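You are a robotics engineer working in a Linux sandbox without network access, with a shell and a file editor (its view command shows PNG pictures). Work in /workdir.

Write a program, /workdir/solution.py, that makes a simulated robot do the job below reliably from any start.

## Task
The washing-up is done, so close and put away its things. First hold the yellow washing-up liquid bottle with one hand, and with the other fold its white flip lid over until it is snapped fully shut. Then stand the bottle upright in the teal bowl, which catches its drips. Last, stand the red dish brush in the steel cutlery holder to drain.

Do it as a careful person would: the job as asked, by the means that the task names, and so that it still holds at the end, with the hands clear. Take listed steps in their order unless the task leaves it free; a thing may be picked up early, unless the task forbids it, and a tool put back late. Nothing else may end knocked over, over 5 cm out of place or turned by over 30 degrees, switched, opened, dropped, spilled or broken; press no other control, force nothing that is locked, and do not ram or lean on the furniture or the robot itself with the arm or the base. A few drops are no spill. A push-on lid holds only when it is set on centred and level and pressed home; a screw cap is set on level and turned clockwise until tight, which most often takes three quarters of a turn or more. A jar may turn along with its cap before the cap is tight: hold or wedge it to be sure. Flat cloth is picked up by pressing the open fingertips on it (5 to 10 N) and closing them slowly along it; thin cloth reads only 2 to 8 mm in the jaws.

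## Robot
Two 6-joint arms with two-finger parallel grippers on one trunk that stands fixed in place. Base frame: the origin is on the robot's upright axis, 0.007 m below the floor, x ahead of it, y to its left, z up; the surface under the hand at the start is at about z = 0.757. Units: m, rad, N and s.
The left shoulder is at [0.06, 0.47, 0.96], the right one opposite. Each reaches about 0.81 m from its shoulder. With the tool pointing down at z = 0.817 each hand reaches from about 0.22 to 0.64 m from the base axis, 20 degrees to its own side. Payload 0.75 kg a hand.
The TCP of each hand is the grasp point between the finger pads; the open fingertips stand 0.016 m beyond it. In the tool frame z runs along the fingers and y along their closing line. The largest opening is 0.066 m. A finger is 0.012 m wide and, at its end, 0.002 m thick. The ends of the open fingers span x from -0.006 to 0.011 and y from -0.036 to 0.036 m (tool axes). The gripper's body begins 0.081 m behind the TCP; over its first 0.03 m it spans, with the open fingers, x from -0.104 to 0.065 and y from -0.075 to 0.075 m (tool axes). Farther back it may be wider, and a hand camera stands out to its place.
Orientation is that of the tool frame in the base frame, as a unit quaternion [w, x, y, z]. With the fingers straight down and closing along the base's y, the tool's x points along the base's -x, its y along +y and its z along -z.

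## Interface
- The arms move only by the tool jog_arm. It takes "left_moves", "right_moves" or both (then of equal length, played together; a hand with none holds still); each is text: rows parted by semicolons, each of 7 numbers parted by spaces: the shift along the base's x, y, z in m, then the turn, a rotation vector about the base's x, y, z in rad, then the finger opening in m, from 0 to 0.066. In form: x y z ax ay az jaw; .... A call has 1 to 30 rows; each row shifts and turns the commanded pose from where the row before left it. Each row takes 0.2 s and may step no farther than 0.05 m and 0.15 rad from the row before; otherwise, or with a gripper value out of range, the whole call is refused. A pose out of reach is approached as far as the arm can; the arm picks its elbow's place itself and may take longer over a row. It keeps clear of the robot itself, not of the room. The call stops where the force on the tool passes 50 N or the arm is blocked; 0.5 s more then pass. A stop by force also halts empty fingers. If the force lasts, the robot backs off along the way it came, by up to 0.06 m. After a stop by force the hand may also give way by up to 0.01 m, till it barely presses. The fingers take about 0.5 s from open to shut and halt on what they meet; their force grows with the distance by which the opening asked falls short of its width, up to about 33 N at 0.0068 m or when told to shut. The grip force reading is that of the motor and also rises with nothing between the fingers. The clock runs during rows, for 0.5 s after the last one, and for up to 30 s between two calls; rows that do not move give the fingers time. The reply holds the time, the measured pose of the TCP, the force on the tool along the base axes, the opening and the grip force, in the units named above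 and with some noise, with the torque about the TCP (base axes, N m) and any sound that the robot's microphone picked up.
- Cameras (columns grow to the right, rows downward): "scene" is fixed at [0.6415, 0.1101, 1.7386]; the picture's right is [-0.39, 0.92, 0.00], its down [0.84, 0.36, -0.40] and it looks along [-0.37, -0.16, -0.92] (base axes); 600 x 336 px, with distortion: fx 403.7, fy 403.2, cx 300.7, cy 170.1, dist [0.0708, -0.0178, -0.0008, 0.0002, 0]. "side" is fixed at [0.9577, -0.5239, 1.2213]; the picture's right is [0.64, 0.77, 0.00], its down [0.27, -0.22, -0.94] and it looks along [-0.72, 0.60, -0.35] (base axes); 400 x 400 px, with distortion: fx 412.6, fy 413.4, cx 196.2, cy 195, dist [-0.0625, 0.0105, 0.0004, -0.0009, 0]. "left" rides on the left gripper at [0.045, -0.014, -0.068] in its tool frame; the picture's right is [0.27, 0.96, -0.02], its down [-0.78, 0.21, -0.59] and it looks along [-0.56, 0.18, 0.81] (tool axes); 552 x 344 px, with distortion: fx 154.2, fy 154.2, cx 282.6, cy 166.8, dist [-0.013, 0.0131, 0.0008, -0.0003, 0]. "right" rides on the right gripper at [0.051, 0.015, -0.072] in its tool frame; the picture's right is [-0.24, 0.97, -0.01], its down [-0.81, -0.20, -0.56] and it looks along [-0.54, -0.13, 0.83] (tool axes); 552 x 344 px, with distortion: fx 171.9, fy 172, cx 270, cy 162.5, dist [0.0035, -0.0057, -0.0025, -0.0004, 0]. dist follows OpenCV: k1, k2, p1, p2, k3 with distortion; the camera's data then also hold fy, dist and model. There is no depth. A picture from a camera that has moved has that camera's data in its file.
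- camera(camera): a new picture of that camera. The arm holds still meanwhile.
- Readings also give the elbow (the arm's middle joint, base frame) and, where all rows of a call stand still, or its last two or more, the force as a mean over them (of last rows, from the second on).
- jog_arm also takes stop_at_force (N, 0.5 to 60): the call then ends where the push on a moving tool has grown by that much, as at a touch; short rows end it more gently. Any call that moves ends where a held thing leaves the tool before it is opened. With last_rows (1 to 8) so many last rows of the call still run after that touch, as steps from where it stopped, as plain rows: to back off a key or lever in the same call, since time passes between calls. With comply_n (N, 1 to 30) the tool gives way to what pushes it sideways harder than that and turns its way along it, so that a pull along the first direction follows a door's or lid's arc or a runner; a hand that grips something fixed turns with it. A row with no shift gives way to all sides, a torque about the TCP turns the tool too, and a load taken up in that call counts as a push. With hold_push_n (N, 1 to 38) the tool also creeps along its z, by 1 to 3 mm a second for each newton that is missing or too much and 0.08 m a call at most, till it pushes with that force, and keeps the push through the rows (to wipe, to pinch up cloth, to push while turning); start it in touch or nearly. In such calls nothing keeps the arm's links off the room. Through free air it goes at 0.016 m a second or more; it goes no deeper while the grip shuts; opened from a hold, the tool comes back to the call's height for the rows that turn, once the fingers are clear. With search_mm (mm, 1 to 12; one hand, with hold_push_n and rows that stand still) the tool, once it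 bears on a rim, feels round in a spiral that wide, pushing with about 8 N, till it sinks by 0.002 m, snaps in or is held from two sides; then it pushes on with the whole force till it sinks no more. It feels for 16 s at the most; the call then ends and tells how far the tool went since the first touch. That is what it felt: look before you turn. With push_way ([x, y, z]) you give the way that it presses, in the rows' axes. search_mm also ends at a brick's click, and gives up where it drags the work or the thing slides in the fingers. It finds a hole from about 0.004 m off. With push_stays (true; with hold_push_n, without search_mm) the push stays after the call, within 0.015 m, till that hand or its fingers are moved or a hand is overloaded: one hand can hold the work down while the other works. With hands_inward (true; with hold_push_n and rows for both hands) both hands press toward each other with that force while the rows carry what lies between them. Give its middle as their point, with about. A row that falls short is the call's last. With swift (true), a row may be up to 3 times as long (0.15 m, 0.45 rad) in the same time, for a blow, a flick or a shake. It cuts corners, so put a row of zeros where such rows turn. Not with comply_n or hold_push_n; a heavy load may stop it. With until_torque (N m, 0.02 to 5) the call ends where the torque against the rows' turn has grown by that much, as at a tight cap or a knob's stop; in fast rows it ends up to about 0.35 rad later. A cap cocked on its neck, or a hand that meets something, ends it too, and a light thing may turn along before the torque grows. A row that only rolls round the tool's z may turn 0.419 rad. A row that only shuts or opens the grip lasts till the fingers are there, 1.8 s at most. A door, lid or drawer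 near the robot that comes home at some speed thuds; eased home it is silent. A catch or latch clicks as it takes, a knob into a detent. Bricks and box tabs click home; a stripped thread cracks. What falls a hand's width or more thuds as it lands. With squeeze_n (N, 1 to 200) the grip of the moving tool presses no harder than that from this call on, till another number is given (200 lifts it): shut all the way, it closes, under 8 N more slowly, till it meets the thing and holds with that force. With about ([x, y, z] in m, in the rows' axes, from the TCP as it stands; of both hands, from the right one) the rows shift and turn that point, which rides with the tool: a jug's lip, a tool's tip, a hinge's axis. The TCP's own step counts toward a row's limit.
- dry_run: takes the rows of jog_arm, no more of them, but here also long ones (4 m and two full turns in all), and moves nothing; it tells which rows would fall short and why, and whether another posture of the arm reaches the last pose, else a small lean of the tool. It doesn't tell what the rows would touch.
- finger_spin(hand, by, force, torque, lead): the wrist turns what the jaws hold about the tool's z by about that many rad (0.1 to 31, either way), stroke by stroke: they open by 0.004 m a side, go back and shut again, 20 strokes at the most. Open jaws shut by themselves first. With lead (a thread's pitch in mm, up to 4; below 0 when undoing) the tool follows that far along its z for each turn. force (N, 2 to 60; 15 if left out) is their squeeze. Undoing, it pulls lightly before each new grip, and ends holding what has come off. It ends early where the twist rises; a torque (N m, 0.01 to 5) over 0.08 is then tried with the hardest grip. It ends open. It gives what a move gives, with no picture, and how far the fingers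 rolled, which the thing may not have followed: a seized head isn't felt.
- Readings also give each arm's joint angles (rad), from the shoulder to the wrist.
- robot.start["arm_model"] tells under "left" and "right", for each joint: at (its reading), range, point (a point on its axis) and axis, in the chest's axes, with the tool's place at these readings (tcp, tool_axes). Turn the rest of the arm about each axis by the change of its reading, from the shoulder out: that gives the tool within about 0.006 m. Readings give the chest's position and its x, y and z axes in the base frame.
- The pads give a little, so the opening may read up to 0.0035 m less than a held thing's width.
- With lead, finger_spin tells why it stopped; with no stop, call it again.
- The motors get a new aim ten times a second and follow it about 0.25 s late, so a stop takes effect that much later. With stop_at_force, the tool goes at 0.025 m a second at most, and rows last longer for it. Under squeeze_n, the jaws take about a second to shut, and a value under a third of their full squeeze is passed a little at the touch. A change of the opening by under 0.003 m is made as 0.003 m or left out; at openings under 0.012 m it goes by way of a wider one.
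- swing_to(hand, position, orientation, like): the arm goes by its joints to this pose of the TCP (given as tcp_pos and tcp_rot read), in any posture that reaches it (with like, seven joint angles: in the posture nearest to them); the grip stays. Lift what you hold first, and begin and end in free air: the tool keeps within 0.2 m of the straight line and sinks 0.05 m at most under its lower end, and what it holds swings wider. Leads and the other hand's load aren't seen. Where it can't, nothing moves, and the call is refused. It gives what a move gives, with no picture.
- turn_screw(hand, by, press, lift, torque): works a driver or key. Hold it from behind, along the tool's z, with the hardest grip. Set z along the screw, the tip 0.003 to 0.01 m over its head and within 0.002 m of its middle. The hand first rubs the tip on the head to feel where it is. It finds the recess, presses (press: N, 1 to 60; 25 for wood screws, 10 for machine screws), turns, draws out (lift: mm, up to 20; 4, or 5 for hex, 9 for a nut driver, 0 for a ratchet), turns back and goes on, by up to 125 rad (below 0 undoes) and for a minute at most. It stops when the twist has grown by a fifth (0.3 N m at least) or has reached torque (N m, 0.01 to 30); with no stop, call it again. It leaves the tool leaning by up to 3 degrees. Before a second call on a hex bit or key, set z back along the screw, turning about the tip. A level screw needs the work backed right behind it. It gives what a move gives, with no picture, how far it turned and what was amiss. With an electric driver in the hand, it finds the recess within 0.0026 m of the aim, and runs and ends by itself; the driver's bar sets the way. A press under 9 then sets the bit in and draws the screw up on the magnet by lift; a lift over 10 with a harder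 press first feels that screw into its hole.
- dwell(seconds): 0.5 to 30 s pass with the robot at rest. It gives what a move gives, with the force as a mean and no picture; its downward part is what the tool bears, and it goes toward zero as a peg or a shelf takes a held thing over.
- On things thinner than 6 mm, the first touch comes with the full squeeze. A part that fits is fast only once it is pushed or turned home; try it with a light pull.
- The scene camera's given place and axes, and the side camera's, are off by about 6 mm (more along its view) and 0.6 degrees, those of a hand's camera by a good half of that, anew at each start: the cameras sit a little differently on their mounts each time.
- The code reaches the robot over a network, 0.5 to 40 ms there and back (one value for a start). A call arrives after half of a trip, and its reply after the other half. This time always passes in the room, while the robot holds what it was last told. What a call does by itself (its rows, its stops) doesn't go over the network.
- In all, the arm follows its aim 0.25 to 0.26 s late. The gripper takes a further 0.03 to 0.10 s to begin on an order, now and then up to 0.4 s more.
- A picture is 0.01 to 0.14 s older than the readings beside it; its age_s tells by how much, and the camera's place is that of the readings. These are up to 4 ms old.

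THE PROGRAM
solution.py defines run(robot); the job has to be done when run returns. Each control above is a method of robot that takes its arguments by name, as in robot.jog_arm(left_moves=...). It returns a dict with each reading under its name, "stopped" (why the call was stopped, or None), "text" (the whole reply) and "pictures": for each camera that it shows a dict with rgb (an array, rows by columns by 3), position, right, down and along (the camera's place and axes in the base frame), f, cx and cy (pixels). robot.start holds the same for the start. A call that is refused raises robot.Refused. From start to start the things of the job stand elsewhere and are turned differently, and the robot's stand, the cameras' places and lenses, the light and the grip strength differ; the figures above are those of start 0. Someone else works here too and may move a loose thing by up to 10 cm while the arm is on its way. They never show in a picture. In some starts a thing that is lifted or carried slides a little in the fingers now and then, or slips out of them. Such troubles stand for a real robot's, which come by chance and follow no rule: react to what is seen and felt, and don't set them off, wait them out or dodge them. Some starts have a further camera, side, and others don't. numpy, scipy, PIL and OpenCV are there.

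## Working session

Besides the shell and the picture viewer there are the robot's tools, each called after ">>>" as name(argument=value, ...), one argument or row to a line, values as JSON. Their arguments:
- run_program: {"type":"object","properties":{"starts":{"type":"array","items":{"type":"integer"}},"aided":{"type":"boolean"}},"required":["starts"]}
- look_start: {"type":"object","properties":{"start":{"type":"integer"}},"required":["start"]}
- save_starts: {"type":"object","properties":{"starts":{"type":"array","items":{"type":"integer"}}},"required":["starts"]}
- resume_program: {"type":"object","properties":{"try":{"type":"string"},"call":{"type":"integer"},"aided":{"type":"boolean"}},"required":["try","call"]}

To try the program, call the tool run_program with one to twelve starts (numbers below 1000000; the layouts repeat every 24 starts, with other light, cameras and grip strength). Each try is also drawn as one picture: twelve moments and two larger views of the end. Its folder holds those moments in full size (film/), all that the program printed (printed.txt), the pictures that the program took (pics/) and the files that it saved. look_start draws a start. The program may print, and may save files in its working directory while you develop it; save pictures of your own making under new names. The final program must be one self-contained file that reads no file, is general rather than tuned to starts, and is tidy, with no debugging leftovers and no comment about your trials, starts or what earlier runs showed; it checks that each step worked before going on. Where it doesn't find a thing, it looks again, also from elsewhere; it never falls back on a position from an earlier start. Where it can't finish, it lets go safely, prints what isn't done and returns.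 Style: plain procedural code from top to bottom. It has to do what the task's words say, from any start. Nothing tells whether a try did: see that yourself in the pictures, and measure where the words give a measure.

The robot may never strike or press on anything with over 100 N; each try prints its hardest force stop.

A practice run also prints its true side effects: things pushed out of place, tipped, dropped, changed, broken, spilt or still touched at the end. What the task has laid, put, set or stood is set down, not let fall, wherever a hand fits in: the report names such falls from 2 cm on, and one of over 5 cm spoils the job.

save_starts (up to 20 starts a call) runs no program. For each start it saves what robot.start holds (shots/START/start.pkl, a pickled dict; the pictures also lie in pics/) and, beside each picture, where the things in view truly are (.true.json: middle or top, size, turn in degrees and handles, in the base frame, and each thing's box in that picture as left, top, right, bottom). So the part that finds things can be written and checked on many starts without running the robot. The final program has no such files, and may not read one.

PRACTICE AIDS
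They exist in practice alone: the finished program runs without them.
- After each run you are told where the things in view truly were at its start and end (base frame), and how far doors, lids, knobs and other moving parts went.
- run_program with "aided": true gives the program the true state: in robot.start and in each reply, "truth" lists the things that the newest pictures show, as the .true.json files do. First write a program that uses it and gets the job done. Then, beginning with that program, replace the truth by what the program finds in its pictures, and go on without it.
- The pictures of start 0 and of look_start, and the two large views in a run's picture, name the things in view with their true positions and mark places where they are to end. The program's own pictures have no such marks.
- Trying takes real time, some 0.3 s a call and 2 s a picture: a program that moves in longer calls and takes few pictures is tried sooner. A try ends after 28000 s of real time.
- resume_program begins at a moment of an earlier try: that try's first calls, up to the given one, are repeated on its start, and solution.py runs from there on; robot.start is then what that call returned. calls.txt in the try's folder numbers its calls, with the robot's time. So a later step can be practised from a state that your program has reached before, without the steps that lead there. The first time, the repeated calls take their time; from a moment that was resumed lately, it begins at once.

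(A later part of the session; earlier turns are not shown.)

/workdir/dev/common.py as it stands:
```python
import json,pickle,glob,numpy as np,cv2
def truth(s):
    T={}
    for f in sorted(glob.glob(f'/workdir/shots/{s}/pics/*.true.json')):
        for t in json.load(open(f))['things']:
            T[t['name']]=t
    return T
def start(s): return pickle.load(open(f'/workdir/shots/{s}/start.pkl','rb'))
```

View /workdir/pics/sheet0.png

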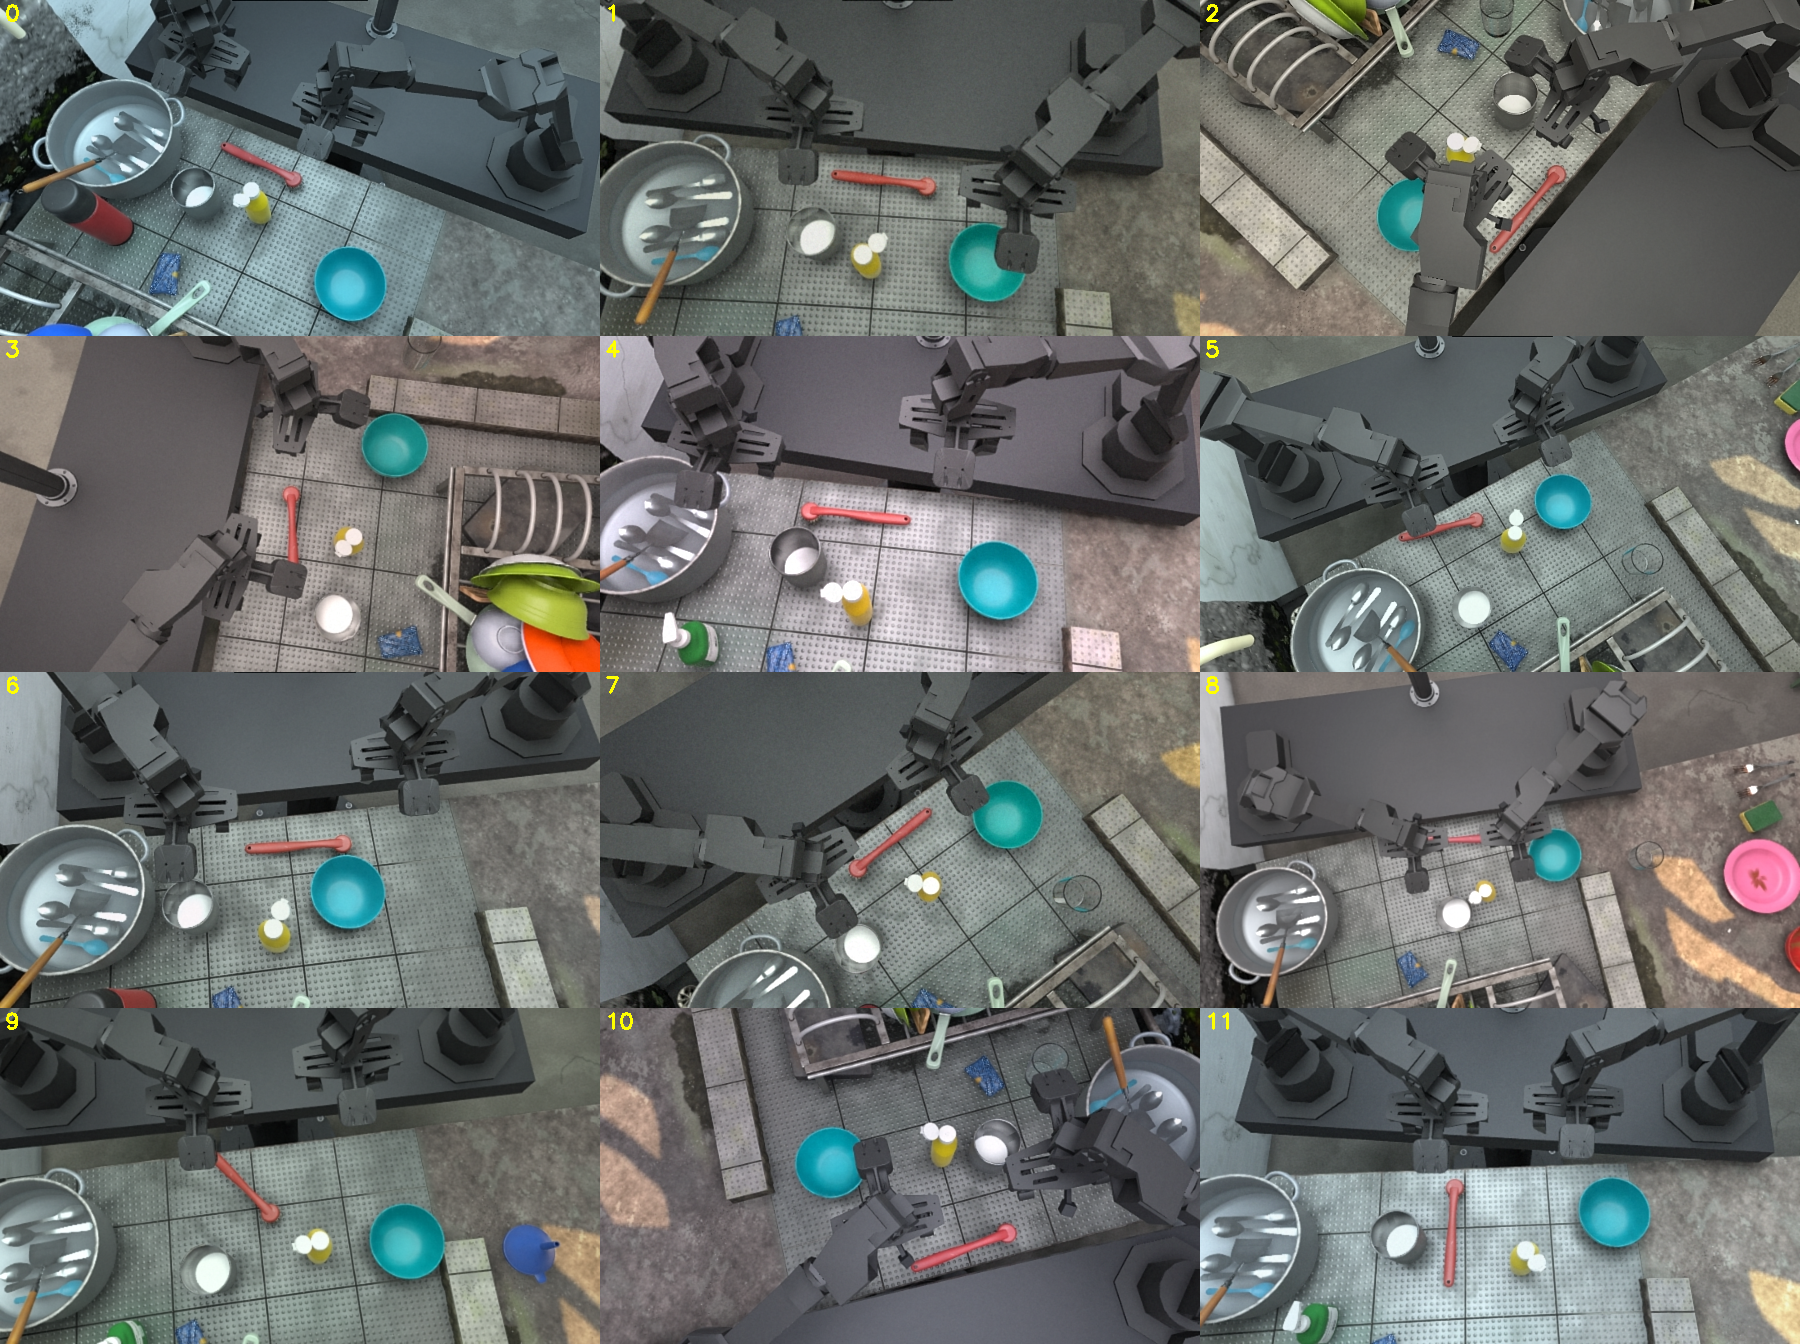

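View /workdir/pics/sheet1.png

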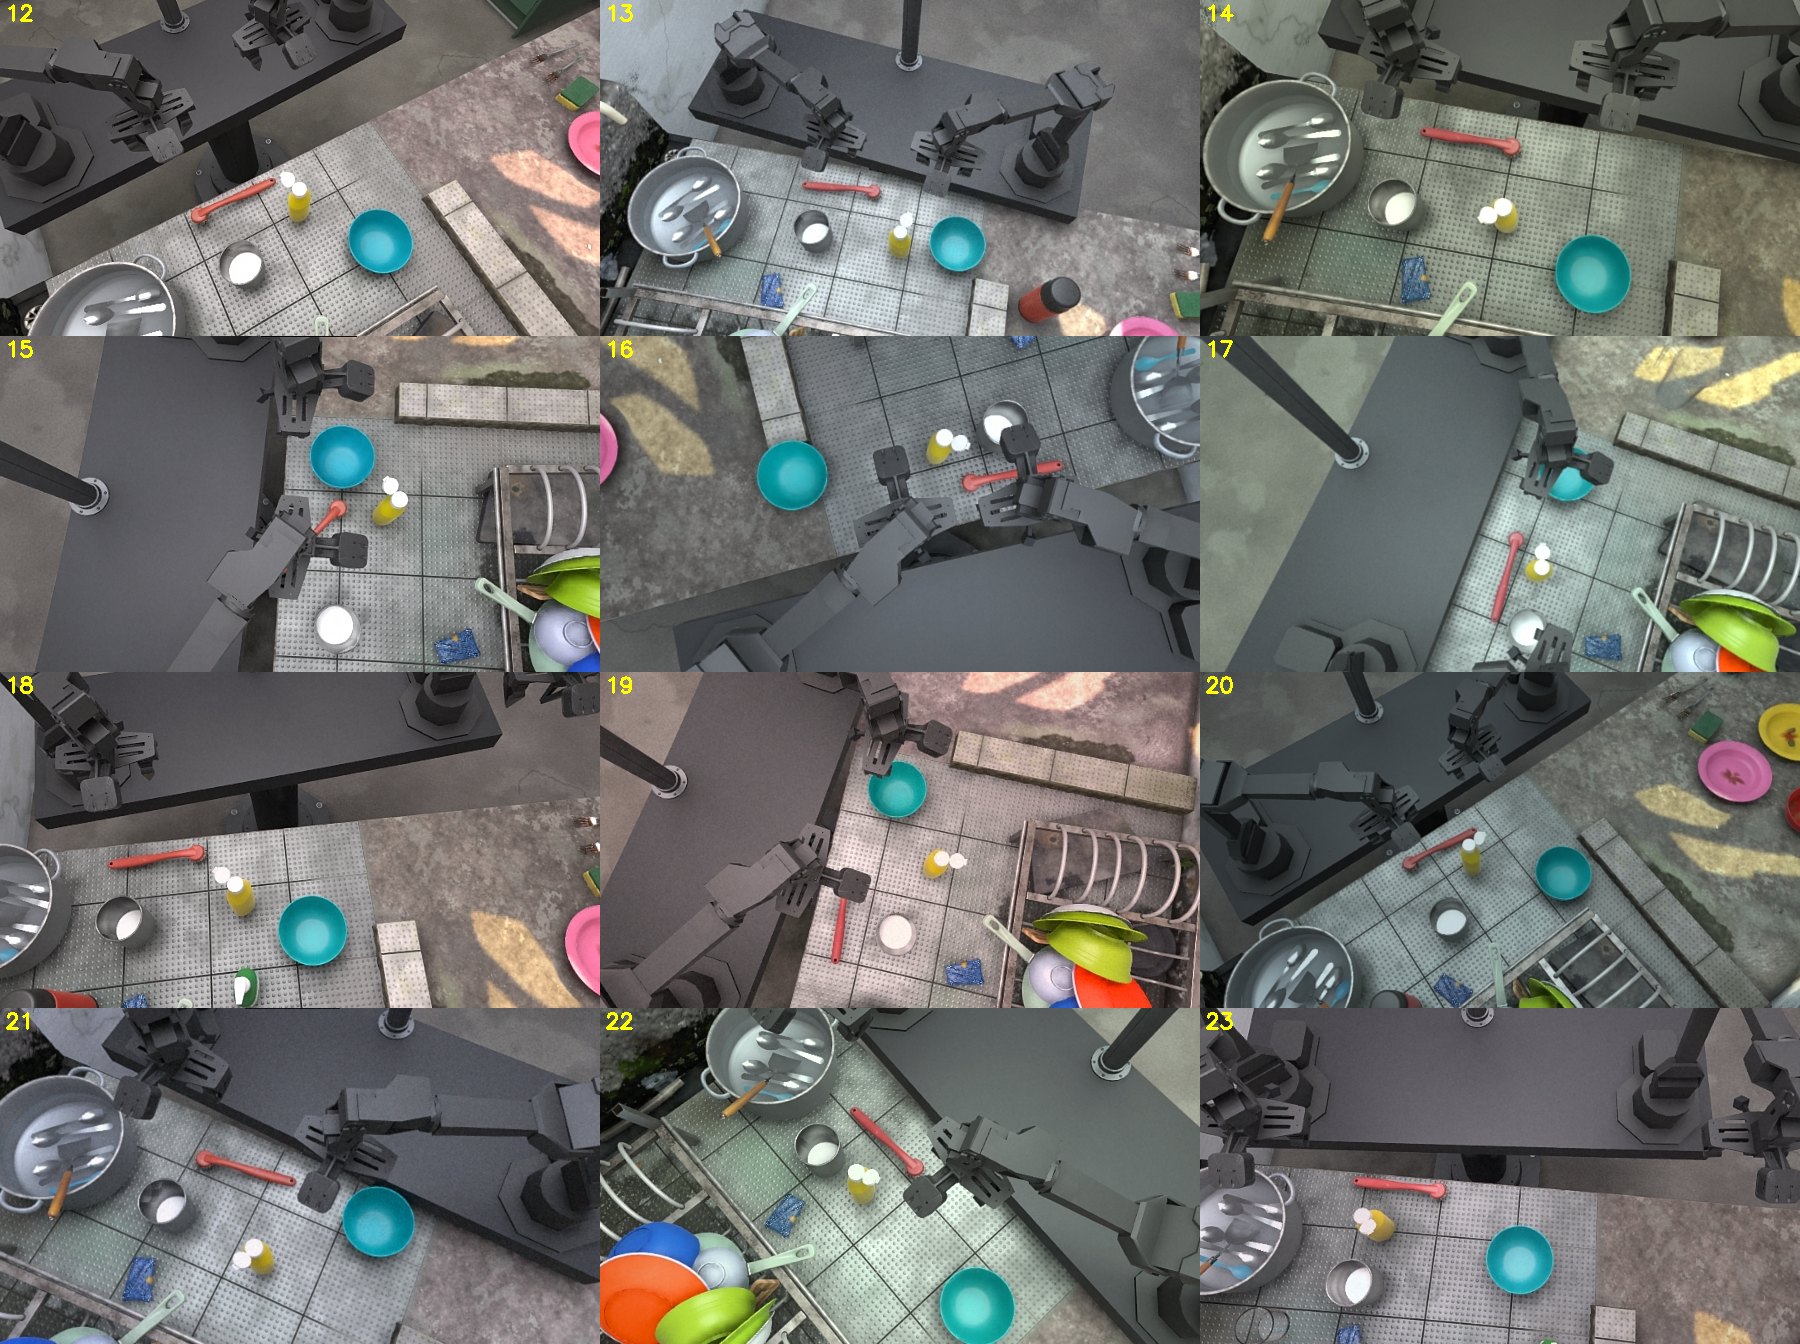

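```bash
cd /workdir/dev; python3 -c "
from common import *
print(truth(12))
for s in range(12,40):
    T=truth(s); d=start(s)
    g=lambda k: T.get(k,{'centre':[0,0,0],'size':0,'yaw':0,'tilt':0,'now':0,'foot_top_z':0})
    b=g('washing-up liquid bottle');l=g('flip lid');r=g('dish brush');h=g('steel spoon holder');w=g('teal bowl')
    print(s,'side' if 'side' in d['pictures'] else '    ','B',b['centre'][:2],b['size'],b['yaw'],b['foot_top_z'],'L',l['now'],'Br',r['centre'][:2],r['size'],r['yaw'],r['tilt'],'H',h['centre'][:2],h['size'],'W',w['centre'][:2],w['size'])
for s in range(40):
    T=truth(s); d=start(s)
    print(s,d['left_tcp_pos'],d['right_tcp_pos'],d['pictures']['scene']['position'],d['pictures']['scene']['f'],d['pictures']['scene']['rgb'].shape,d['pictures']['left']['rgb'].shape,d['pictures']['left']['f'],d['pictures']['right']['f'],[(k,v['centre'][:2],v['foot_top_z'][1]) for k,v in T.items() if k not in ('washing-up liquid bottle','flip lid','dish brush','steel spoon holder','teal bowl','bowl','spoon holder') and 'foot_top_z' in v])
"

```

```text
{'washing-up liquid bottle': {'name': 'washing-up liquid bottle', 'centre': [0.49, 0.015, 0.837], 'size': [0.051, 0.064, 0.18], 'yaw': -156.0, 'tilt': 0, 'foot_top_z': [0.747, 0.927], 'box': [185, 198, 216, 285]}, 'flip lid': {'name': 'flip lid', 'centre': [0.46, 0.002, 0.938], 'handles': [[0.447, -0.004, 0.951]], 'moves': 'turns', 'axis': [0.41, -0.91, 0.0], 'pivot': [0.475, 0.008, 0.93], 'now': 140.6, 'shut_open': [0.0, 150.0], 'box': [197, 181, 215, 198]}, 'bowl': {'name': 'bowl', 'top': [0.673, 0.133, 0.754], 'size': [0.073, 0.073], 'yaw': -159.0}, 'dish brush': {'name': 'dish brush', 'centre': [0.37, -0.12, 0.767], 'size': [0.25, 0.05, 0.039], 'yaw': -93.0, 'tilt': 0, 'foot_top_z': [0.747, 0.786], 'handles': [[0.373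, -0.055, 0.76]], 'box': [162, 208, 235, 256]}, 'spoon holder': {'name': 'spoon holder', 'top': [0.548, -0.178, 0.751], 'size': [0.066, 0.066], 'yaw': 44.0}, 'steel spoon holder': {'name': 'steel spoon holder', 'centre': [0.548, -0.178, 0.805], 'size': [0.1, 0.098, 0.115], 'yaw': 44.0, 'tilt': 0, 'foot_top_z': [0.747, 0.862], 'box': [97, 201, 145, 265]}}
12 side B [0.49, 0.015] [0.051, 0.064, 0.18] -156.0 [0.747, 0.927] L 140.6 Br [0.37, -0.12] [0.25, 0.05, 0.039] -93.0 0 H [0.548, -0.178] [0.1, 0.098, 0.115] W [0, 0] 0
13 side B [0.394, 0.148] [0.051, 0.064, 0.18] 168.0 [0.751, 0.931] L 150.0 Br [0.266, -0.073] [0.25, 0.05, 0.039] 99.0 0 H [0.431, -0.094] [0.1, 0.098, 0.115] W [0.346, 0.301] [0.154, 0.15, 0.075]
14 side B [0.478, -0.069] [0.051, 0.064, 0.18] -42.0 [0.753, 0.933] L 150.0 Br [0.314, -0.196] [0.25, 0.05, 0.039] 93.0 0 H [0.516, -0.298] [0.1, 0.098, 0.115] W [0.544, 0.139] [0.154, 0.15, 0.075]
15 side B [0.483, 0.036] [0.051, 0.064, 0.18] 133.0 [0.755, 0.935] L 150.0 Br [0.306, -0.04] [0.25, 0.05, 0.039] 52.0 0 H [0.38, -0.238] [0.1, 0.098, 0.115] W [0.364, 0.153] [0.154, 0.15, 0.075]
16 side B [0.429, -0.046] [0.051, 0.064, 0.18] -129.0 [0.758, 0.939] L 147.0 Br [0.334, -0.199] [0.25, 0.05, 0.039] 89.0 0 H [0.441, -0.191] [0.1, 0.098, 0.115] W [0.441, 0.29] [0.154, 0.15, 0.075]
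17 side B [0.361, -0.126] [0.051, 0.064, 0.18] 108.0 [0.747, 0.927] L 150.0 Br [0.285, -0.159] [0.25, 0.05, 0.039] 94.0 0 H [0.381, -0.269] [0.1, 0.098, 0.115] W [0.35, 0.15] [0.154, 0.15, 0.075]
18 side B [0.472, -0.142] [0.051, 0.064, 0.18] -132.0 [0.76, 0.94] L 138.5 Br [0.315, -0.334] [0.25, 0.05, 0.039] 85.0 0 H [0.475, -0.405] [0.1, 0.098, 0.115] W [0, 0] 0
19 side B [0.505, 0.019] [0.051, 0.064, 0.18] 6.0 [0.749, 0.929] L 150.0 Br [0.314, -0.181] [0.25, 0.05, 0.039] 101.0 0 H [0.462, -0.178] [0.1, 0.098, 0.115] W [0.348, 0.178] [0.154, 0.15, 0.075]
20 side B [0.389, -0.025] [0.051, 0.064, 0.18] 79.0 [0.759, 0.939] L 138.9 Br [0.29, -0.073] [0.25, 0.05, 0.039] -95.0 0 H [0.496, -0.169] [0.1, 0.098, 0.115] W [0.574, 0.158] [0.154, 0.15, 0.075]
21 side B [0.449, -0.025] [0.051, 0.064, 0.18] -11.0 [0.742, 0.922] L 150.0 Br [0.276, -0.165] [0.25, 0.05, 0.039] -76.0 0 H [0.442, -0.256] [0.1, 0.098, 0.115] W [0.262, 0.167] [0.154, 0.15, 0.075]
22 side B [0.414, -0.142] [0.051, 0.064, 0.18] 116.0 [0.743, 0.923] L 150.0 Br [0.294, -0.204] [0.25, 0.05, 0.039] 95.0 0 H [0.436, -0.266] [0.1, 0.098, 0.115] W [0.385, 0.214] [0.154, 0.15, 0.075]
23 side B [0.385, -0.212] [0.051, 0.064, 0.18] 37.0 [0.759, 0.939] L 143.9 Br [0.272, -0.176] [0.25, 0.05, 0.039] 84.0 0 H [0.518, -0.241] [0.1, 0.098, 0.115] W [0, 0] 0
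24 side B [0.406, -0.101] [0.051, 0.064, 0.18] -9.0 [0.757, 0.937] L 144.8 Br [0.284, -0.151] [0.25, 0.05, 0.039] 84.0 0 H [0.433, -0.244] [0.1, 0.098, 0.115] W [0.485, 0.163] [0.154, 0.15, 0.075]
25 side B [0.44, 0.005] [0.051, 0.064, 0.18] 132.0 [0.75, 0.93] L 150.0 Br [0.25, 0.018] [0.25, 0.05, 0.039] 87.0 0 H [0.396, -0.11] [0.1, 0.098, 0.115] W [0.414, 0.249] [0.154, 0.15, 0.075]
26 side B [0.423, -0.001] [0.051, 0.064, 0.18] -159.0 [0.759, 0.939] L 150.0 Br [0.245, -0.019] [0.25, 0.05, 0.039] -90.0 0 H [0.418, -0.176] [0.1, 0.098, 0.115] W [0.413, 0.154] [0.154, 0.15, 0.075]
27 side B [0.459, -0.002] [0.051, 0.064, 0.18] -123.0 [0.746, 0.926] L 150.0 Br [0.327, -0.003] [0.25, 0.05, 0.039] 102.0 0 H [0.457, -0.167] [0.1, 0.098, 0.115] W [0, 0] 0
28 side B [0.476, -0.044] [0.051, 0.064, 0.18] -68.0 [0.743, 0.923] L 145.4 Br [0.275, -0.101] [0.25, 0.05, 0.039] -83.0 0 H [0.405, -0.181] [0.1, 0.098, 0.115] W [0.378, 0.218] [0.154, 0.15, 0.075]
29 side B [0.436, -0.006] [0.051, 0.064, 0.18] 153.0 [0.752, 0.932] L 150.0 Br [0.317, -0.169] [0.25, 0.05, 0.039] 80.0 0 H [0.551, -0.167] [0.1, 0.098, 0.115] W [0.389, 0.165] [0.154, 0.15, 0.075]
30 side B [0.493, -0.17] [0.051, 0.064, 0.18] 150.0 [0.747, 0.927] L 150.0 Br [0.29, -0.092] [0.25, 0.05, 0.039] 85.0 0 H [0.416, -0.333] [0.1, 0.098, 0.115] W [0.418, -0.008] [0.154, 0.15, 0.075]
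31 side B [0.442, -0.026] [0.051, 0.064, 0.18] -133.0 [0.753, 0.933] L 150.0 Br [0.305, -0.04] [0.25, 0.05, 0.039] -84.0 0 H [0.462, -0.223] [0.1, 0.098, 0.115] W [0.406, 0.213] [0.154, 0.15, 0.075]
32 side B [0.414, 0.101] [0.051, 0.064, 0.18] -62.0 [0.755, 0.935] L 140.5 Br [0.247, 0.044] [0.25, 0.05, 0.039] -94.0 0 H [0.464, 0.003] [0.1, 0.098, 0.115] W [0.337, 0.316] [0.154, 0.15, 0.075]
33 side B [0.486, 0.078] [0.051, 0.064, 0.18] -82.0 [0.75, 0.93] L 150.0 Br [0.319, -0.076] [0.25, 0.05, 0.039] 38.0 0 H [0.508, -0.15] [0.1, 0.098, 0.115] W [0.495, 0.263] [0.154, 0.15, 0.075]
34 side B [0.453, -0.105] [0.051, 0.064, 0.18] 75.0 [0.752, 0.933] L 150.0 Br [0.231, -0.103] [0.25, 0.05, 0.039] -83.0 0 H [0.429, -0.212] [0.1, 0.098, 0.115] W [0.474, 0.14] [0.154, 0.15, 0.075]
35 side B [0.447, 0.063] [0.051, 0.064, 0.18] 42.0 [0.748, 0.928] L 139.9 Br [0.383, -0.105] [0.25, 0.05, 0.039] -178.0 0 H [0.418, -0.207] [0.1, 0.098, 0.115] W [0.332, 0.255] [0.154, 0.15, 0.075]
36 side B [0.49, 0.015] [0.051, 0.064, 0.18] -156.0 [0.747, 0.927] L 140.6 Br [0.37, -0.12] [0.25, 0.05, 0.039] -93.0 0 H [0.548, -0.178] [0.1, 0.098, 0.115] W [0, 0] 0
37 side B [0.394, 0.147] [0.051, 0.064, 0.18] 168.0 [0.751, 0.931] L 150.0 Br [0.266, -0.073] [0.25, 0.05, 0.039] 99.0 0 H [0.431, -0.094] [0.1, 0.098, 0.115] W [0.346, 0.301] [0.154, 0.15, 0.075]
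38 side B [0.478, -0.069] [0.051, 0.064, 0.18] -42.0 [0.753, 0.933] L 150.0 Br [0.314, -0.196] [0.25, 0.05, 0.039] 93.0 0 H [0.516, -0.298] [0.1, 0.098, 0.115] W [0.544, 0.139] [0.154, 0.15, 0.075]
39 side B [0.483, 0.035] [0.051, 0.064, 0.18] 133.0 [0.755, 0.935] L 150.0 Br [0.306, -0.04] [0.25, 0.05, 0.039] 52.0 0 H [0.38, -0.239] [0.1, 0.098, 0.115] W [0.364, 0.153] [0.154, 0.15, 0.075]
0 [0.2885, 0.0347, 1.0802] [0.289, -0.205, 1.1138] [0.6415 0.1101 1.7386] 403.7 (336, 600, 3) (344, 552, 3) 154.2 171.9 [('flask cup', [0.578, -0.399], 1.022), ('vacuum flask', [0.578, -0.399], 1.01), ('big wash pot', [0.383, -0.488], 0.883), ('steel wok turner', [0.479, -0.503], 0.964)]
1 [0.3561, 0.2208, 1.0751] [0.2797, -0.0772, 1.0727] [0.5333 0.0747 1.739 ] 439.1 (336, 600, 3) (344, 552, 3) 149.9 149.5 [('flask cup', [0.599, 0.322], 1.015), ('vacuum flask', [0.599, 0.322], 1.003), ('steel wok turner', [0.479, -0.373], 0.957), ('big wash pot', [0.386, -0.397], 0.876)]
2 [0.2742, 0.0964, 1.1129] [0.264, -0.1198, 1.0836] [0.177  0.1448 1.7707] 447.9 (336, 600, 3) (344, 552, 3) 156.0 202.2 []
3 [0.3163, 0.1603, 1.0707] [0.2672, -0.1125, 1.0703] [ 0.3704 -0.1108  1.7659] 416.0 (336, 600, 3) (344, 552, 3) 133.7 136.5 [('steel wok turner', [0.469, -0.409], 0.953)]
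4 [0.2806, 0.0762, 1.1075] [0.352, -0.2264, 1.0678] [0.6444 0.069  1.7062] 452.4 (336, 600, 3) (344, 552, 3) 154.2 234.8 [('soap dispenser', [0.598, -0.33], 0.88), ('big wash pot', [0.4, -0.488], 0.869), ('steel wok turner', [0.494, -0.511], 0.95)]
5 [0.2786, 0.0833, 1.0757] [0.3069, -0.1777, 1.0774] [ 0.5674 -0.1056  1.7726] 359.4 (336, 600, 3) (344, 552, 3) 205.7 159.9 [('steel wok turner', [0.575, -0.373], 0.959), ('big wash pot', [0.497, -0.43], 0.878)]
6 [0.2875, 0.0427, 1.071] [0.3477, -0.276, 1.0729] [ 0.6126 -0.1649  1.7275] 439.1 (336, 600, 3) (344, 552, 3) 159.1 166.9 [('flask cup', [0.596, -0.458], 1.012), ('vacuum flask', [0.596, -0.458], 1.0), ('big wash pot', [0.375, -0.556], 0.874), ('steel wok turner', [0.468, -0.583], 0.954)]
7 [0.2776, 0.0845, 1.077] [0.312, -0.1682, 1.0783] [ 0.4424 -0.0731  1.8099] 443.5 (336, 600, 3) (344, 552, 3) 143.7 158.9 [('flask cup', [0.614, -0.306], 1.018), ('vacuum flask', [0.614, -0.306], 1.006), ('big wash pot', [0.474, -0.462], 0.879), ('steel wok turner', [0.571, -0.454], 0.96)]
8 [0.2991, 0.1907, 1.116] [0.2879, -0.0343, 1.0782] [0.4348 0.1264 2.1284] 443.5 (336, 600, 3) (344, 552, 3) 163.5 158.8 []
9 [0.2592, 0.1316, 1.1108] [0.2803, -0.0768, 1.0729] [0.5819 0.0359 1.7909] 452.4 (336, 600, 3) (344, 552, 3) 141.0 166.5 []
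10 [0.288, 0.0415, 1.0752] [0.2978, -0.1926, 1.1398] [0.233  0.0123 1.7712] 447.9 (336, 600, 3) (344, 552, 3) 187.7 134.4 []
11 [0.2602, 0.1291, 1.0731] [0.2774, -0.0847, 1.0717] [0.5881 0.0357 1.7622] 439.1 (336, 600, 3) (344, 552, 3) 135.3 176.0 []
12 [0.2778, 0.0839, 1.106] [0.3045, -0.1812, 1.0712] [ 0.7476 -0.1457  1.7315] 376.2 (336, 600, 3) (344, 552, 3) 127.5 159.7 []
13 [0.2868, 0.2084, 1.1406] [0.2859, -0.0493, 1.0746] [0.7281 0.2109 2.0458] 452.4 (336, 600, 3) (344, 552, 3) 232.0 184.4 [('flask cup', [0.441, 0.545], 1.016)]
14 [0.2828, 0.0671, 1.1108] [0.3366, -0.2484, 1.079] [ 0.6201 -0.0068  1.7864] 447.9 (336, 600, 3) (344, 552, 3) 159.2 140.6 [('steel wok turner', [0.546, -0.514], 0.96), ('big wash pot', [0.46, -0.557], 0.879)]
15 [0.2611, 0.1276, 1.1049] [0.2698, -0.1053, 1.0794] [ 0.3048 -0.1684  1.775 ] 414.9 (336, 600, 3) (344, 552, 3) 159.3 131.3 []
16 [0.279, 0.0829, 1.0827] [0.2668, -0.1154, 1.0827] [0.268  0.0829 1.8434] 456.9 (336, 600, 3) (344, 552, 3) 155.6 146.0 []
17 [0.2887, 0.0322, 1.071] [0.4007, -0.303, 1.0723] [ 0.3166 -0.2197  1.7911] 380.1 (336, 600, 3) (344, 552, 3) 150.4 143.3 [('steel wok turner', [0.46, -0.472], 0.954), ('big wash pot', [0.382, -0.528], 0.873), ('small white bowl', [0.741, -0.193], 0.964), ('blue bowl', [0.8, -0.299], 1.026), ('mint green pan', [0.728, -0.186], 0.971)]
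18 [0.2997, 0.4708, 1.1579] [0.3136, -0.2776, 1.1612] [ 0.7734 -0.0646  1.8891] 466.1 (336, 600, 3) (344, 552, 3) 226.2 168.2 [('flask cup', [0.638, -0.532], 1.025)]
19 [0.3173, 0.1588, 1.0737] [0.2675, -0.1131, 1.0739] [ 0.4186 -0.1317  1.7733] 374.6 (336, 600, 3) (344, 552, 3) 153.5 239.8 []
20 [0.2809, 0.0734, 1.0832] [0.3109, -0.1705, 1.0837] [ 0.777  -0.2282  2.0481] 456.9 (336, 600, 3) (344, 552, 3) 128.4 142.3 [('flask cup', [0.612, -0.386], 1.024), ('vacuum flask', [0.612, -0.386], 1.012)]
21 [0.2833, 0.0641, 1.0648] [0.2954, -0.1964, 1.1197] [0.5495 0.1199 1.7603] 443.5 (336, 600, 3) (344, 552, 3) 145.4 169.9 []
22 [0.2899, 0.0161, 1.0652] [0.3054, -0.2867, 1.1548] [0.4904 0.1106 1.7905] 447.9 (336, 600, 3) (344, 552, 3) 132.3 132.4 [('steel wok turner', [0.456, -0.464], 0.95), ('big wash pot', [0.377, -0.519], 0.869)]
23 [0.2999, 0.4708, 1.1579] [0.3116, -0.2797, 1.1769] [0.5753 0.1003 1.8835] 452.4 (336, 600, 3) (344, 552, 3) 161.2 185.5 []
24 [0.2793, 0.0791, 1.0807] [0.306, -0.1792, 1.0819] [ 0.4963 -0.0333  1.7941] 447.9 (336, 600, 3) (344, 552, 3) 167.7 135.3 [('flask cup', [0.578, -0.399], 1.022), ('vacuum flask', [0.578, -0.399], 1.01), ('big wash pot', [0.383, -0.488], 0.883), ('steel wok turner', [0.479, -0.503], 0.964)]
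25 [0.3515, 0.2277, 1.0753] [0.2743, -0.0952, 1.0736] [0.2796 0.4928 2.0406] 456.9 (336, 600, 3) (344, 552, 3) 161.9 159.8 [('flask cup', [0.599, 0.322], 1.015), ('vacuum flask', [0.599, 0.322], 1.003), ('steel wok turner', [0.479, -0.373], 0.957), ('big wash pot', [0.386, -0.397], 0.876)]
26 [0.2668, 0.1157, 1.1207] [0.3098, -0.1717, 1.0837] [0.6454 0.2526 2.058 ] 452.4 (336, 600, 3) (344, 552, 3) 155.6 135.9 [('steel wok turner', [0.466, -0.471], 0.966), ('tumbler', [0.6, -0.326], 0.851), ('big wash pot', [0.381, -0.517], 0.885)]
27 [0.2757, 0.0923, 1.1152] [0.2662, -0.1145, 1.0702] [ 0.6769 -0.1351  2.0786] 443.5 (336, 600, 3) (344, 552, 3) 143.7 131.5 [('steel wok turner', [0.469, -0.409], 0.953)]
28 [0.2756, 0.0908, 1.0671] [0.2611, -0.1268, 1.118] [0.2677 0.1287 1.7665] 382.7 (336, 600, 3) (344, 552, 3) 179.8 142.0 []
29 [0.2787, 0.0822, 1.0756] [0.3163, -0.1596, 1.0771] [0.2227 0.0493 1.7837] 380.3 (336, 600, 3) (344, 552, 3) 128.6 132.5 [('steel wok turner', [0.575, -0.373], 0.959), ('big wash pot', [0.497, -0.43], 0.878)]
30 [0.2896, 0.0241, 1.0704] [0.3236, -0.266, 1.1244] [ 0.4503 -0.3178  2.1047] 466.1 (336, 600, 3) (344, 552, 3) 130.5 113.4 [('flask cup', [0.596, -0.458], 1.012), ('vacuum flask', [0.596, -0.458], 1.0), ('big wash pot', [0.375, -0.556], 0.874), ('steel wok turner', [0.467, -0.583], 0.954)]
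31 [0.2764, 0.0889, 1.1046] [0.2619, -0.125, 1.0781] [0.7155 0.0903 2.1006] 466.1 (336, 600, 3) (344, 552, 3) 233.4 139.2 [('flask cup', [0.614, -0.306], 1.018)]
32 [0.3815, 0.332, 1.0793] [0.2896, -0.0155, 1.078] [0.1818 0.1235 1.7786] 439.1 (336, 600, 3) (344, 552, 3) 225.1 155.5 [('tumbler', [0.377, 0.584], 0.847)]
33 [0.3137, 0.1652, 1.0744] [0.2767, -0.0884, 1.0738] [0.4135 0.25   1.7946] 447.9 (336, 600, 3) (344, 552, 3) 146.4 133.8 []
34 [0.2887, 0.0346, 1.075] [0.307, -0.1771, 1.1269] [ 0.5906 -0.0617  1.7387] 456.9 (336, 600, 3) (344, 552, 3) 163.2 225.8 []
35 [0.263, 0.1236, 1.0732] [0.2734, -0.0969, 1.0718] [0.5912 0.0186 1.7613] 447.9 (336, 600, 3) (344, 552, 3) 169.4 138.9 []
36 [0.2789, 0.0789, 1.0708] [0.2636, -0.1214, 1.1132] [ 0.7376 -0.0614  1.7439] 376.1 (336, 600, 3) (344, 552, 3) 156.9 158.8 []
37 [0.3126, 0.2785, 1.1332] [0.2898, -0.0161, 1.0742] [0.5564 0.243  1.7268] 443.5 (336, 600, 3) (344, 552, 3) 161.2 143.5 [('flask cup', [0.441, 0.544], 1.016), ('vacuum flask', [0.441, 0.544], 1.004)]
38 [0.2832, 0.0641, 1.0773] [0.3527, -0.2245, 1.0787] [0.6467 0.2181 2.1034] 456.9 (336, 600, 3) (344, 552, 3) 168.6 224.6 [('steel wok turner', [0.546, -0.514], 0.96)]
39 [0.2678, 0.1125, 1.0793] [0.2636, -0.1211, 1.0799] [ 0.2795 -0.1272  1.7795] 400.7 (336, 600, 3) (344, 552, 3) 134.9 156.1 []
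```

```bash
cd /workdir/dev; cat >> common.py <<'E'
def proj(p,P):
    P=np.atleast_2d(np.array(P,float))-p['position']
    x=P@p['right']/(P@p['along']); y=P@p['down']/(P@p['along'])
    k1,k2,p1,p2,k3=p.get('dist',np.zeros(5)); r2=x*x+y*y
    g=1+k1*r2+k2*r2**2+k3*r2**3
    xd=x*g+2*p1*x*y+p2*(r2+2*x*x); yd=y*g+p1*(r2+2*y*y)+2*p2*x*y
    return np.c_[xd*p['f']+p['cx'],yd*p.get('fy',p['f'])+p['cy']]
def crop(p,P,half,out=300):
    u,v=proj(p,P)[0]
    d=np.linalg.norm(np.array(P)-p['position']); h=half*p['f']/d; s=out/(2*h)
    M=np.array([[s,0,out/2-s*u],[0,s,out/2-s*v]])
    return cv2.warpAffine(p['rgb'][:,:,::-1].copy(),M,(out,out),flags=cv2.INTER_CUBIC)
E
python3 -c "
from common import *
ims=[];ims2=[]
for s in range(40):
    T=truth(s); d=start(s)
    if 'side' in d['pictures'] and 'washing-up liquid bottle' in T:
        ims.append(crop(d['pictures']['side'],np.array(T['washing-up liquid bottle']['centre'])+[0,0,0.02],0.13))
        cv2.putText(ims[-1],str(s),(5,20),0,0.7,(0,255,255),2)
        if 'dish brush' in T:
          ims2.append(crop(d['pictures']['side'],np.array(T['dish brush']['centre']),0.15))
cv2.imwrite('../pics/a.png',np.vstack([np.hstack(ims[i*6:i*6+6]) for i in range(3)]))
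cv2.imwrite('../pics/b.png',np.vstack([np.hstack(ims2[i*6:i*6+6]) for i in range(3)]))
"
```

```text
(no output)
```

View /workdir/pics/a.png

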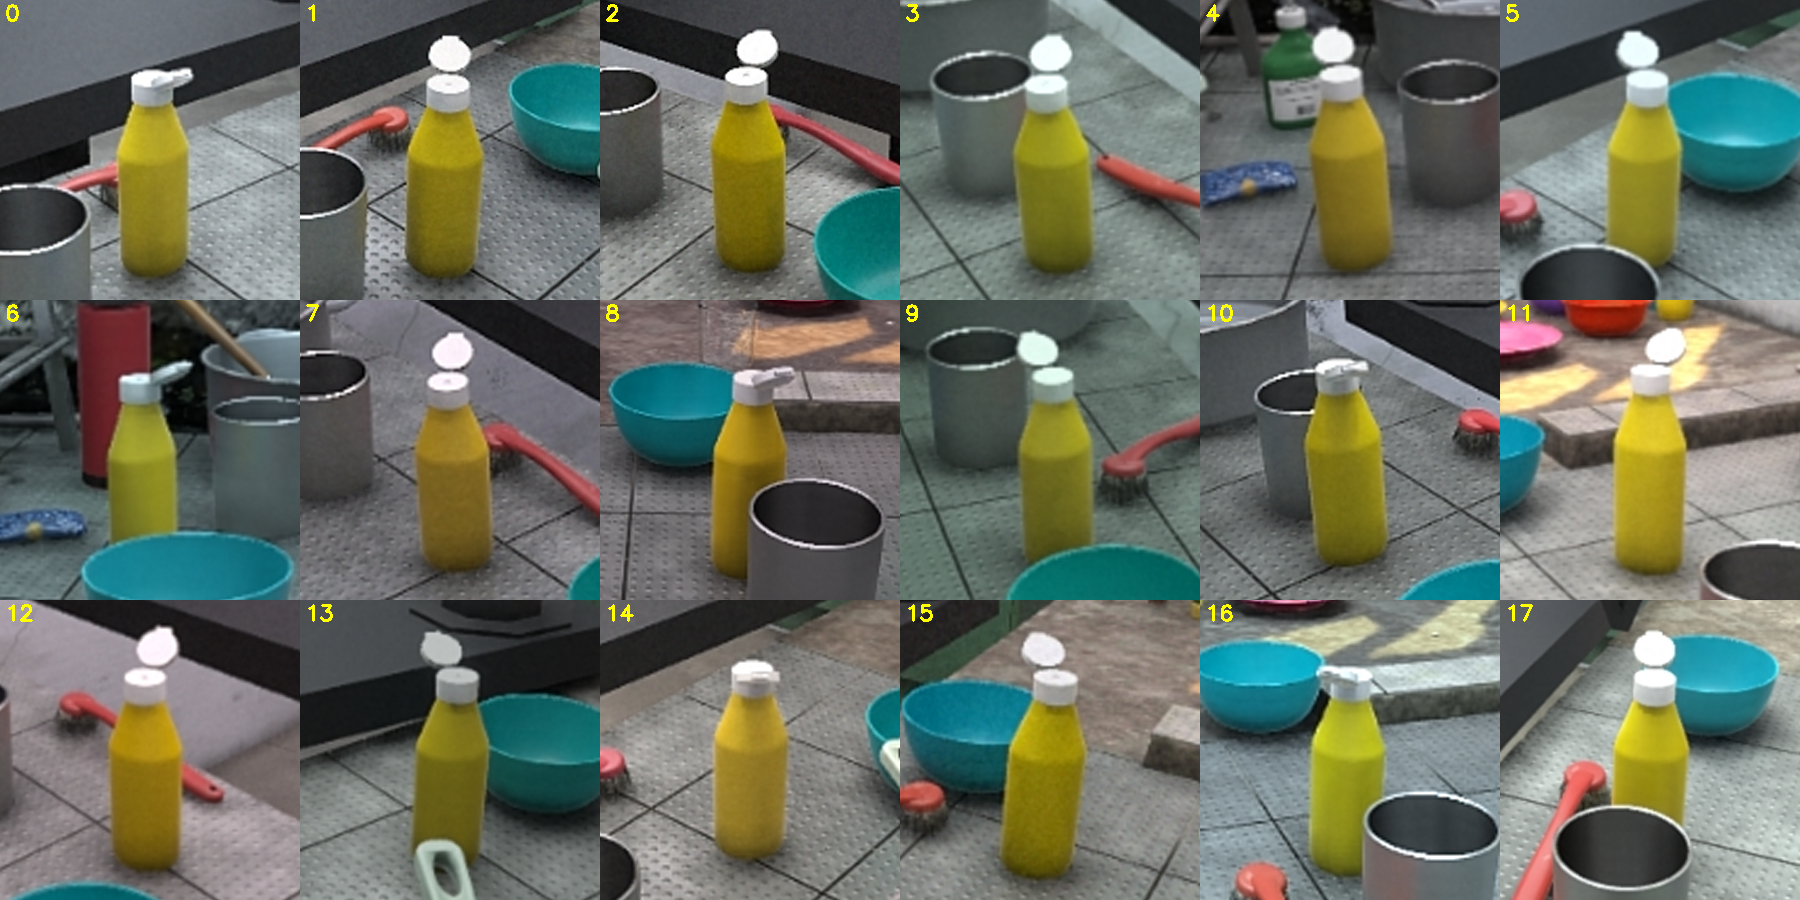

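View /workdir/pics/b.png

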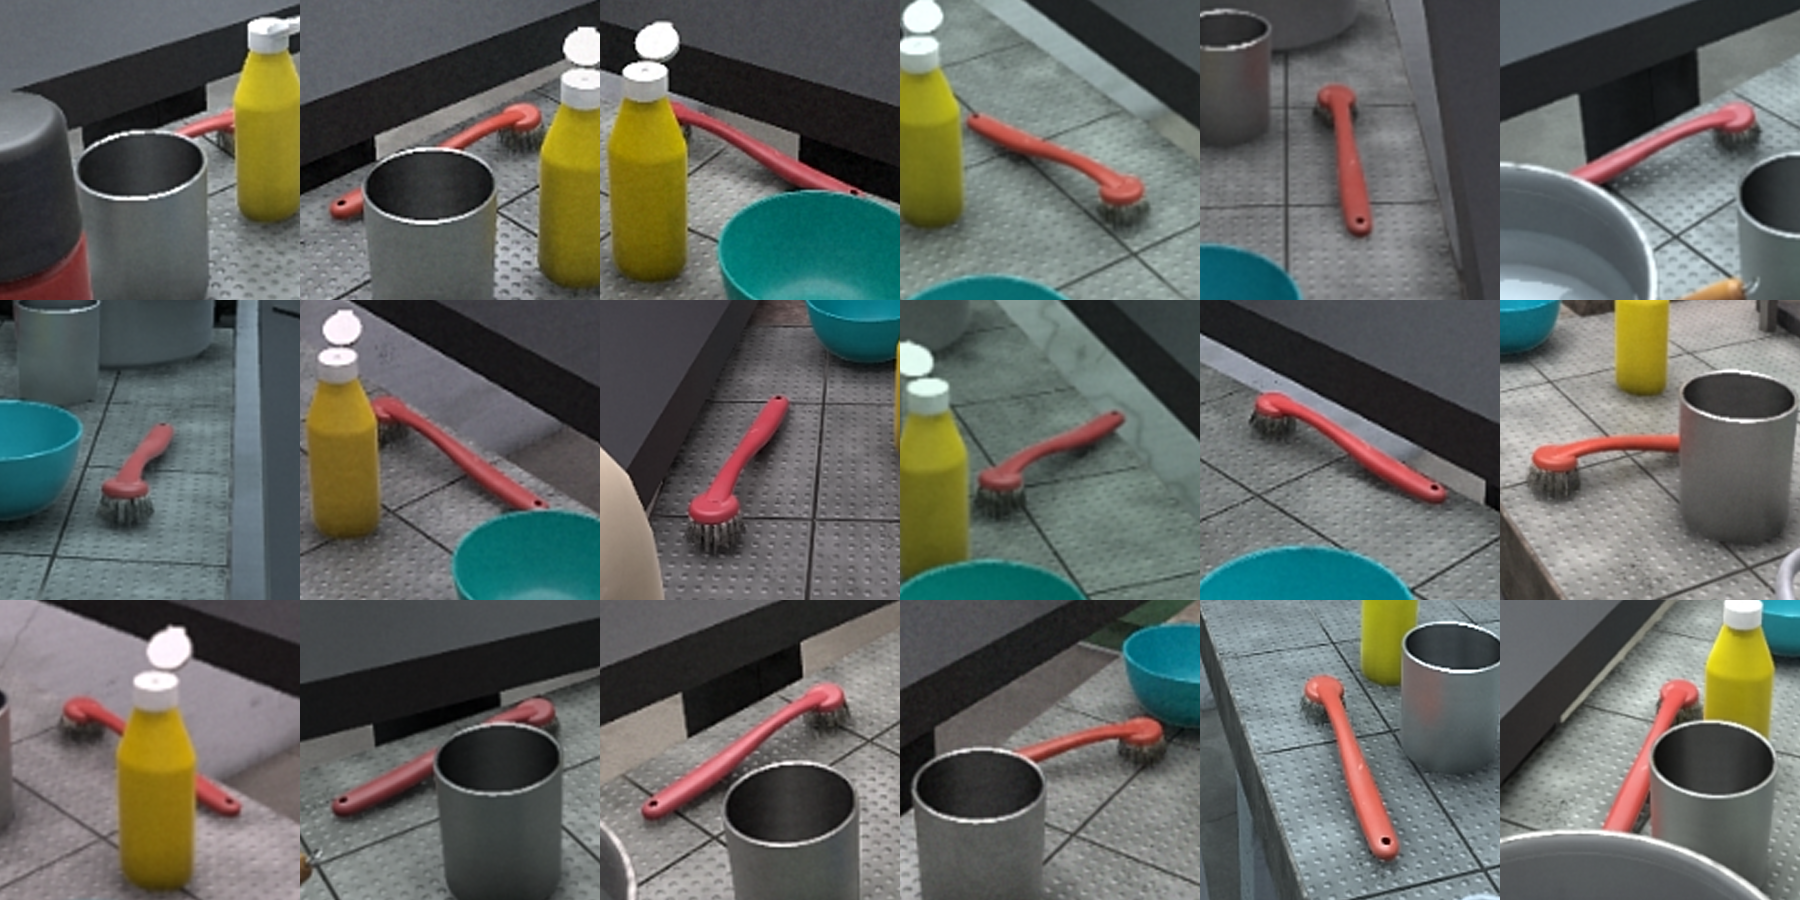

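```bash
cd /workdir/dev; cat > lib0.py <<'E'
import pickle
import numpy as np, cv2
from scipy.spatial.transform import Rotation as Rot
def rot_of(q): return Rot.from_quat([q[1],q[2],q[3],q[0]]).as_matrix()
def quat_of(R):
    q=Rot.from_matrix(R).as_quat(); return [float(q[3]),float(q[0]),float(q[1]),float(q[2])]
def aim(az,pitch,roll=0):
    az,pitch,roll=np.radians([az,pitch,roll])
    z=np.array([np.cos(az)*np.cos(pitch),np.sin(az)*np.cos(pitch),-np.sin(pitch)])
    y=np.array([-np.sin(az),np.cos(az),0.]); x=np.cross(y,z)
    return np.c_[x,y,z]@Rot.from_rotvec([0,0,roll]).as_matrix()
S={}
LOG=[]
def init(robot):
    S['robot']=robot; S['last']=robot.start; S['jaw']={h:0.066 for h in('left','right')}
    LOG.append(('start',robot.start))
def pose(h): return np.array(S['last'][h+'_tcp_pos']),rot_of(S['last'][h+'_tcp_rot'])
def show(h,tag=''):
    r=S['last']; print(tag,'t',r['t'],h,r[h+'_tcp_pos'],'F',r[h+'_force'],'open',r[h+'_opening'],r[h+'_finger_force'],'q',r[h+'_joint angles'],'stop',r['stopped'],{k:v for k,v in r.items() if not k.startswith(('left_','right_','chest')) and k not in('t','text','pictures','stopped','truth','arm_model')})
def jog(h,d=(0,0,0),w=(0,0,0),jaw=None,n=None,**kw):
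    if jaw is not None: S['jaw'][h]=jaw
    d=np.array(d,float);w=np.array(w,float)
    n=n or int(max(1,np.ceil(np.linalg.norm(d)/0.03),np.ceil(np.linalg.norm(w)/0.12)))
    row=' '.join('%.5f'%v for v in [*(d/n),*(w/n),S['jaw'][h]])
    S['last']=S['robot'].jog_arm(**{h+'_moves':';'.join([row]*n)},**kw)
    return S['last']
def goto(h,p,R=None,**kw):
    p0,R0=pose(h)
    w=Rot.from_matrix(R@R0.T).as_rotvec() if R is not None else np.zeros(3)
    r=jog(h,np.array(p)-p0,w,**kw)
    p1,R1=pose(h)
    show(h,'goto err %s rot %s'%(np.round((p1-p)*1000,1),np.round(np.degrees(Rot.from_matrix(R1@(R if R is not None else R0).T).as_rotvec()),1)))
    return r
def snap(*cams):
    for c in cams:
        r=S['robot'].camera(camera=c); LOG.append((c,r,S['last']))
    return r
def things(r): return {t['name']:t for t in r['truth']} if isinstance(r['truth'],list) else r['truth']
def dump(): pickle.dump(LOG,open('log.pkl','wb'))
E
cat > e1.py <<'E'
def run(robot):
    init(robot)
    print(type(robot.start['truth']), robot.start['truth'])
    B=np.array([0.406,-0.101,0.757])
    r=jog('left',[0,0.05,0]); print(r['text'], list(r), list(r['pictures']))
    for i in range(3): jog('left'); show('left','still')
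    for i in range(4): jog('left',[0,0,0.003]); show('left','up3')
    for i in range(4): jog('left',[0,0,-0.003]); show('left','dn3')
    for i in range(3): jog('left',[0.003,0,0]); show('left','x3')
    r=snap('left'); print(r['text'],list(r))
    print(robot.dry_run(left_moves='0.5 0 0 0 0 0 0.066'))
    goto('right',[0.3,-0.33,1.1],aim(50,50))
    R=aim(-58,20)
    cap=B+[0,0,0.17]
    goto('left',cap-0.2*R[:,2]+[0,0,0.05],R)
    snap('left','right','scene','side')
    for d in (0.12,0.06):
        goto('left',cap-d*R[:,2],R)
        goto('left',cap-d*R[:,2],R)
        snap('left')
    R2=aim(40,20)
    goto('right',cap-0.1*R2[:,2],R2)
    snap('right','scene','side')
    goto('left',cap-0.0*R[:,2],R)
    snap('left','right','scene','side')
    dump()
E
cat lib0.py e1.py > ../solution.py
```

```text
(no output)
```

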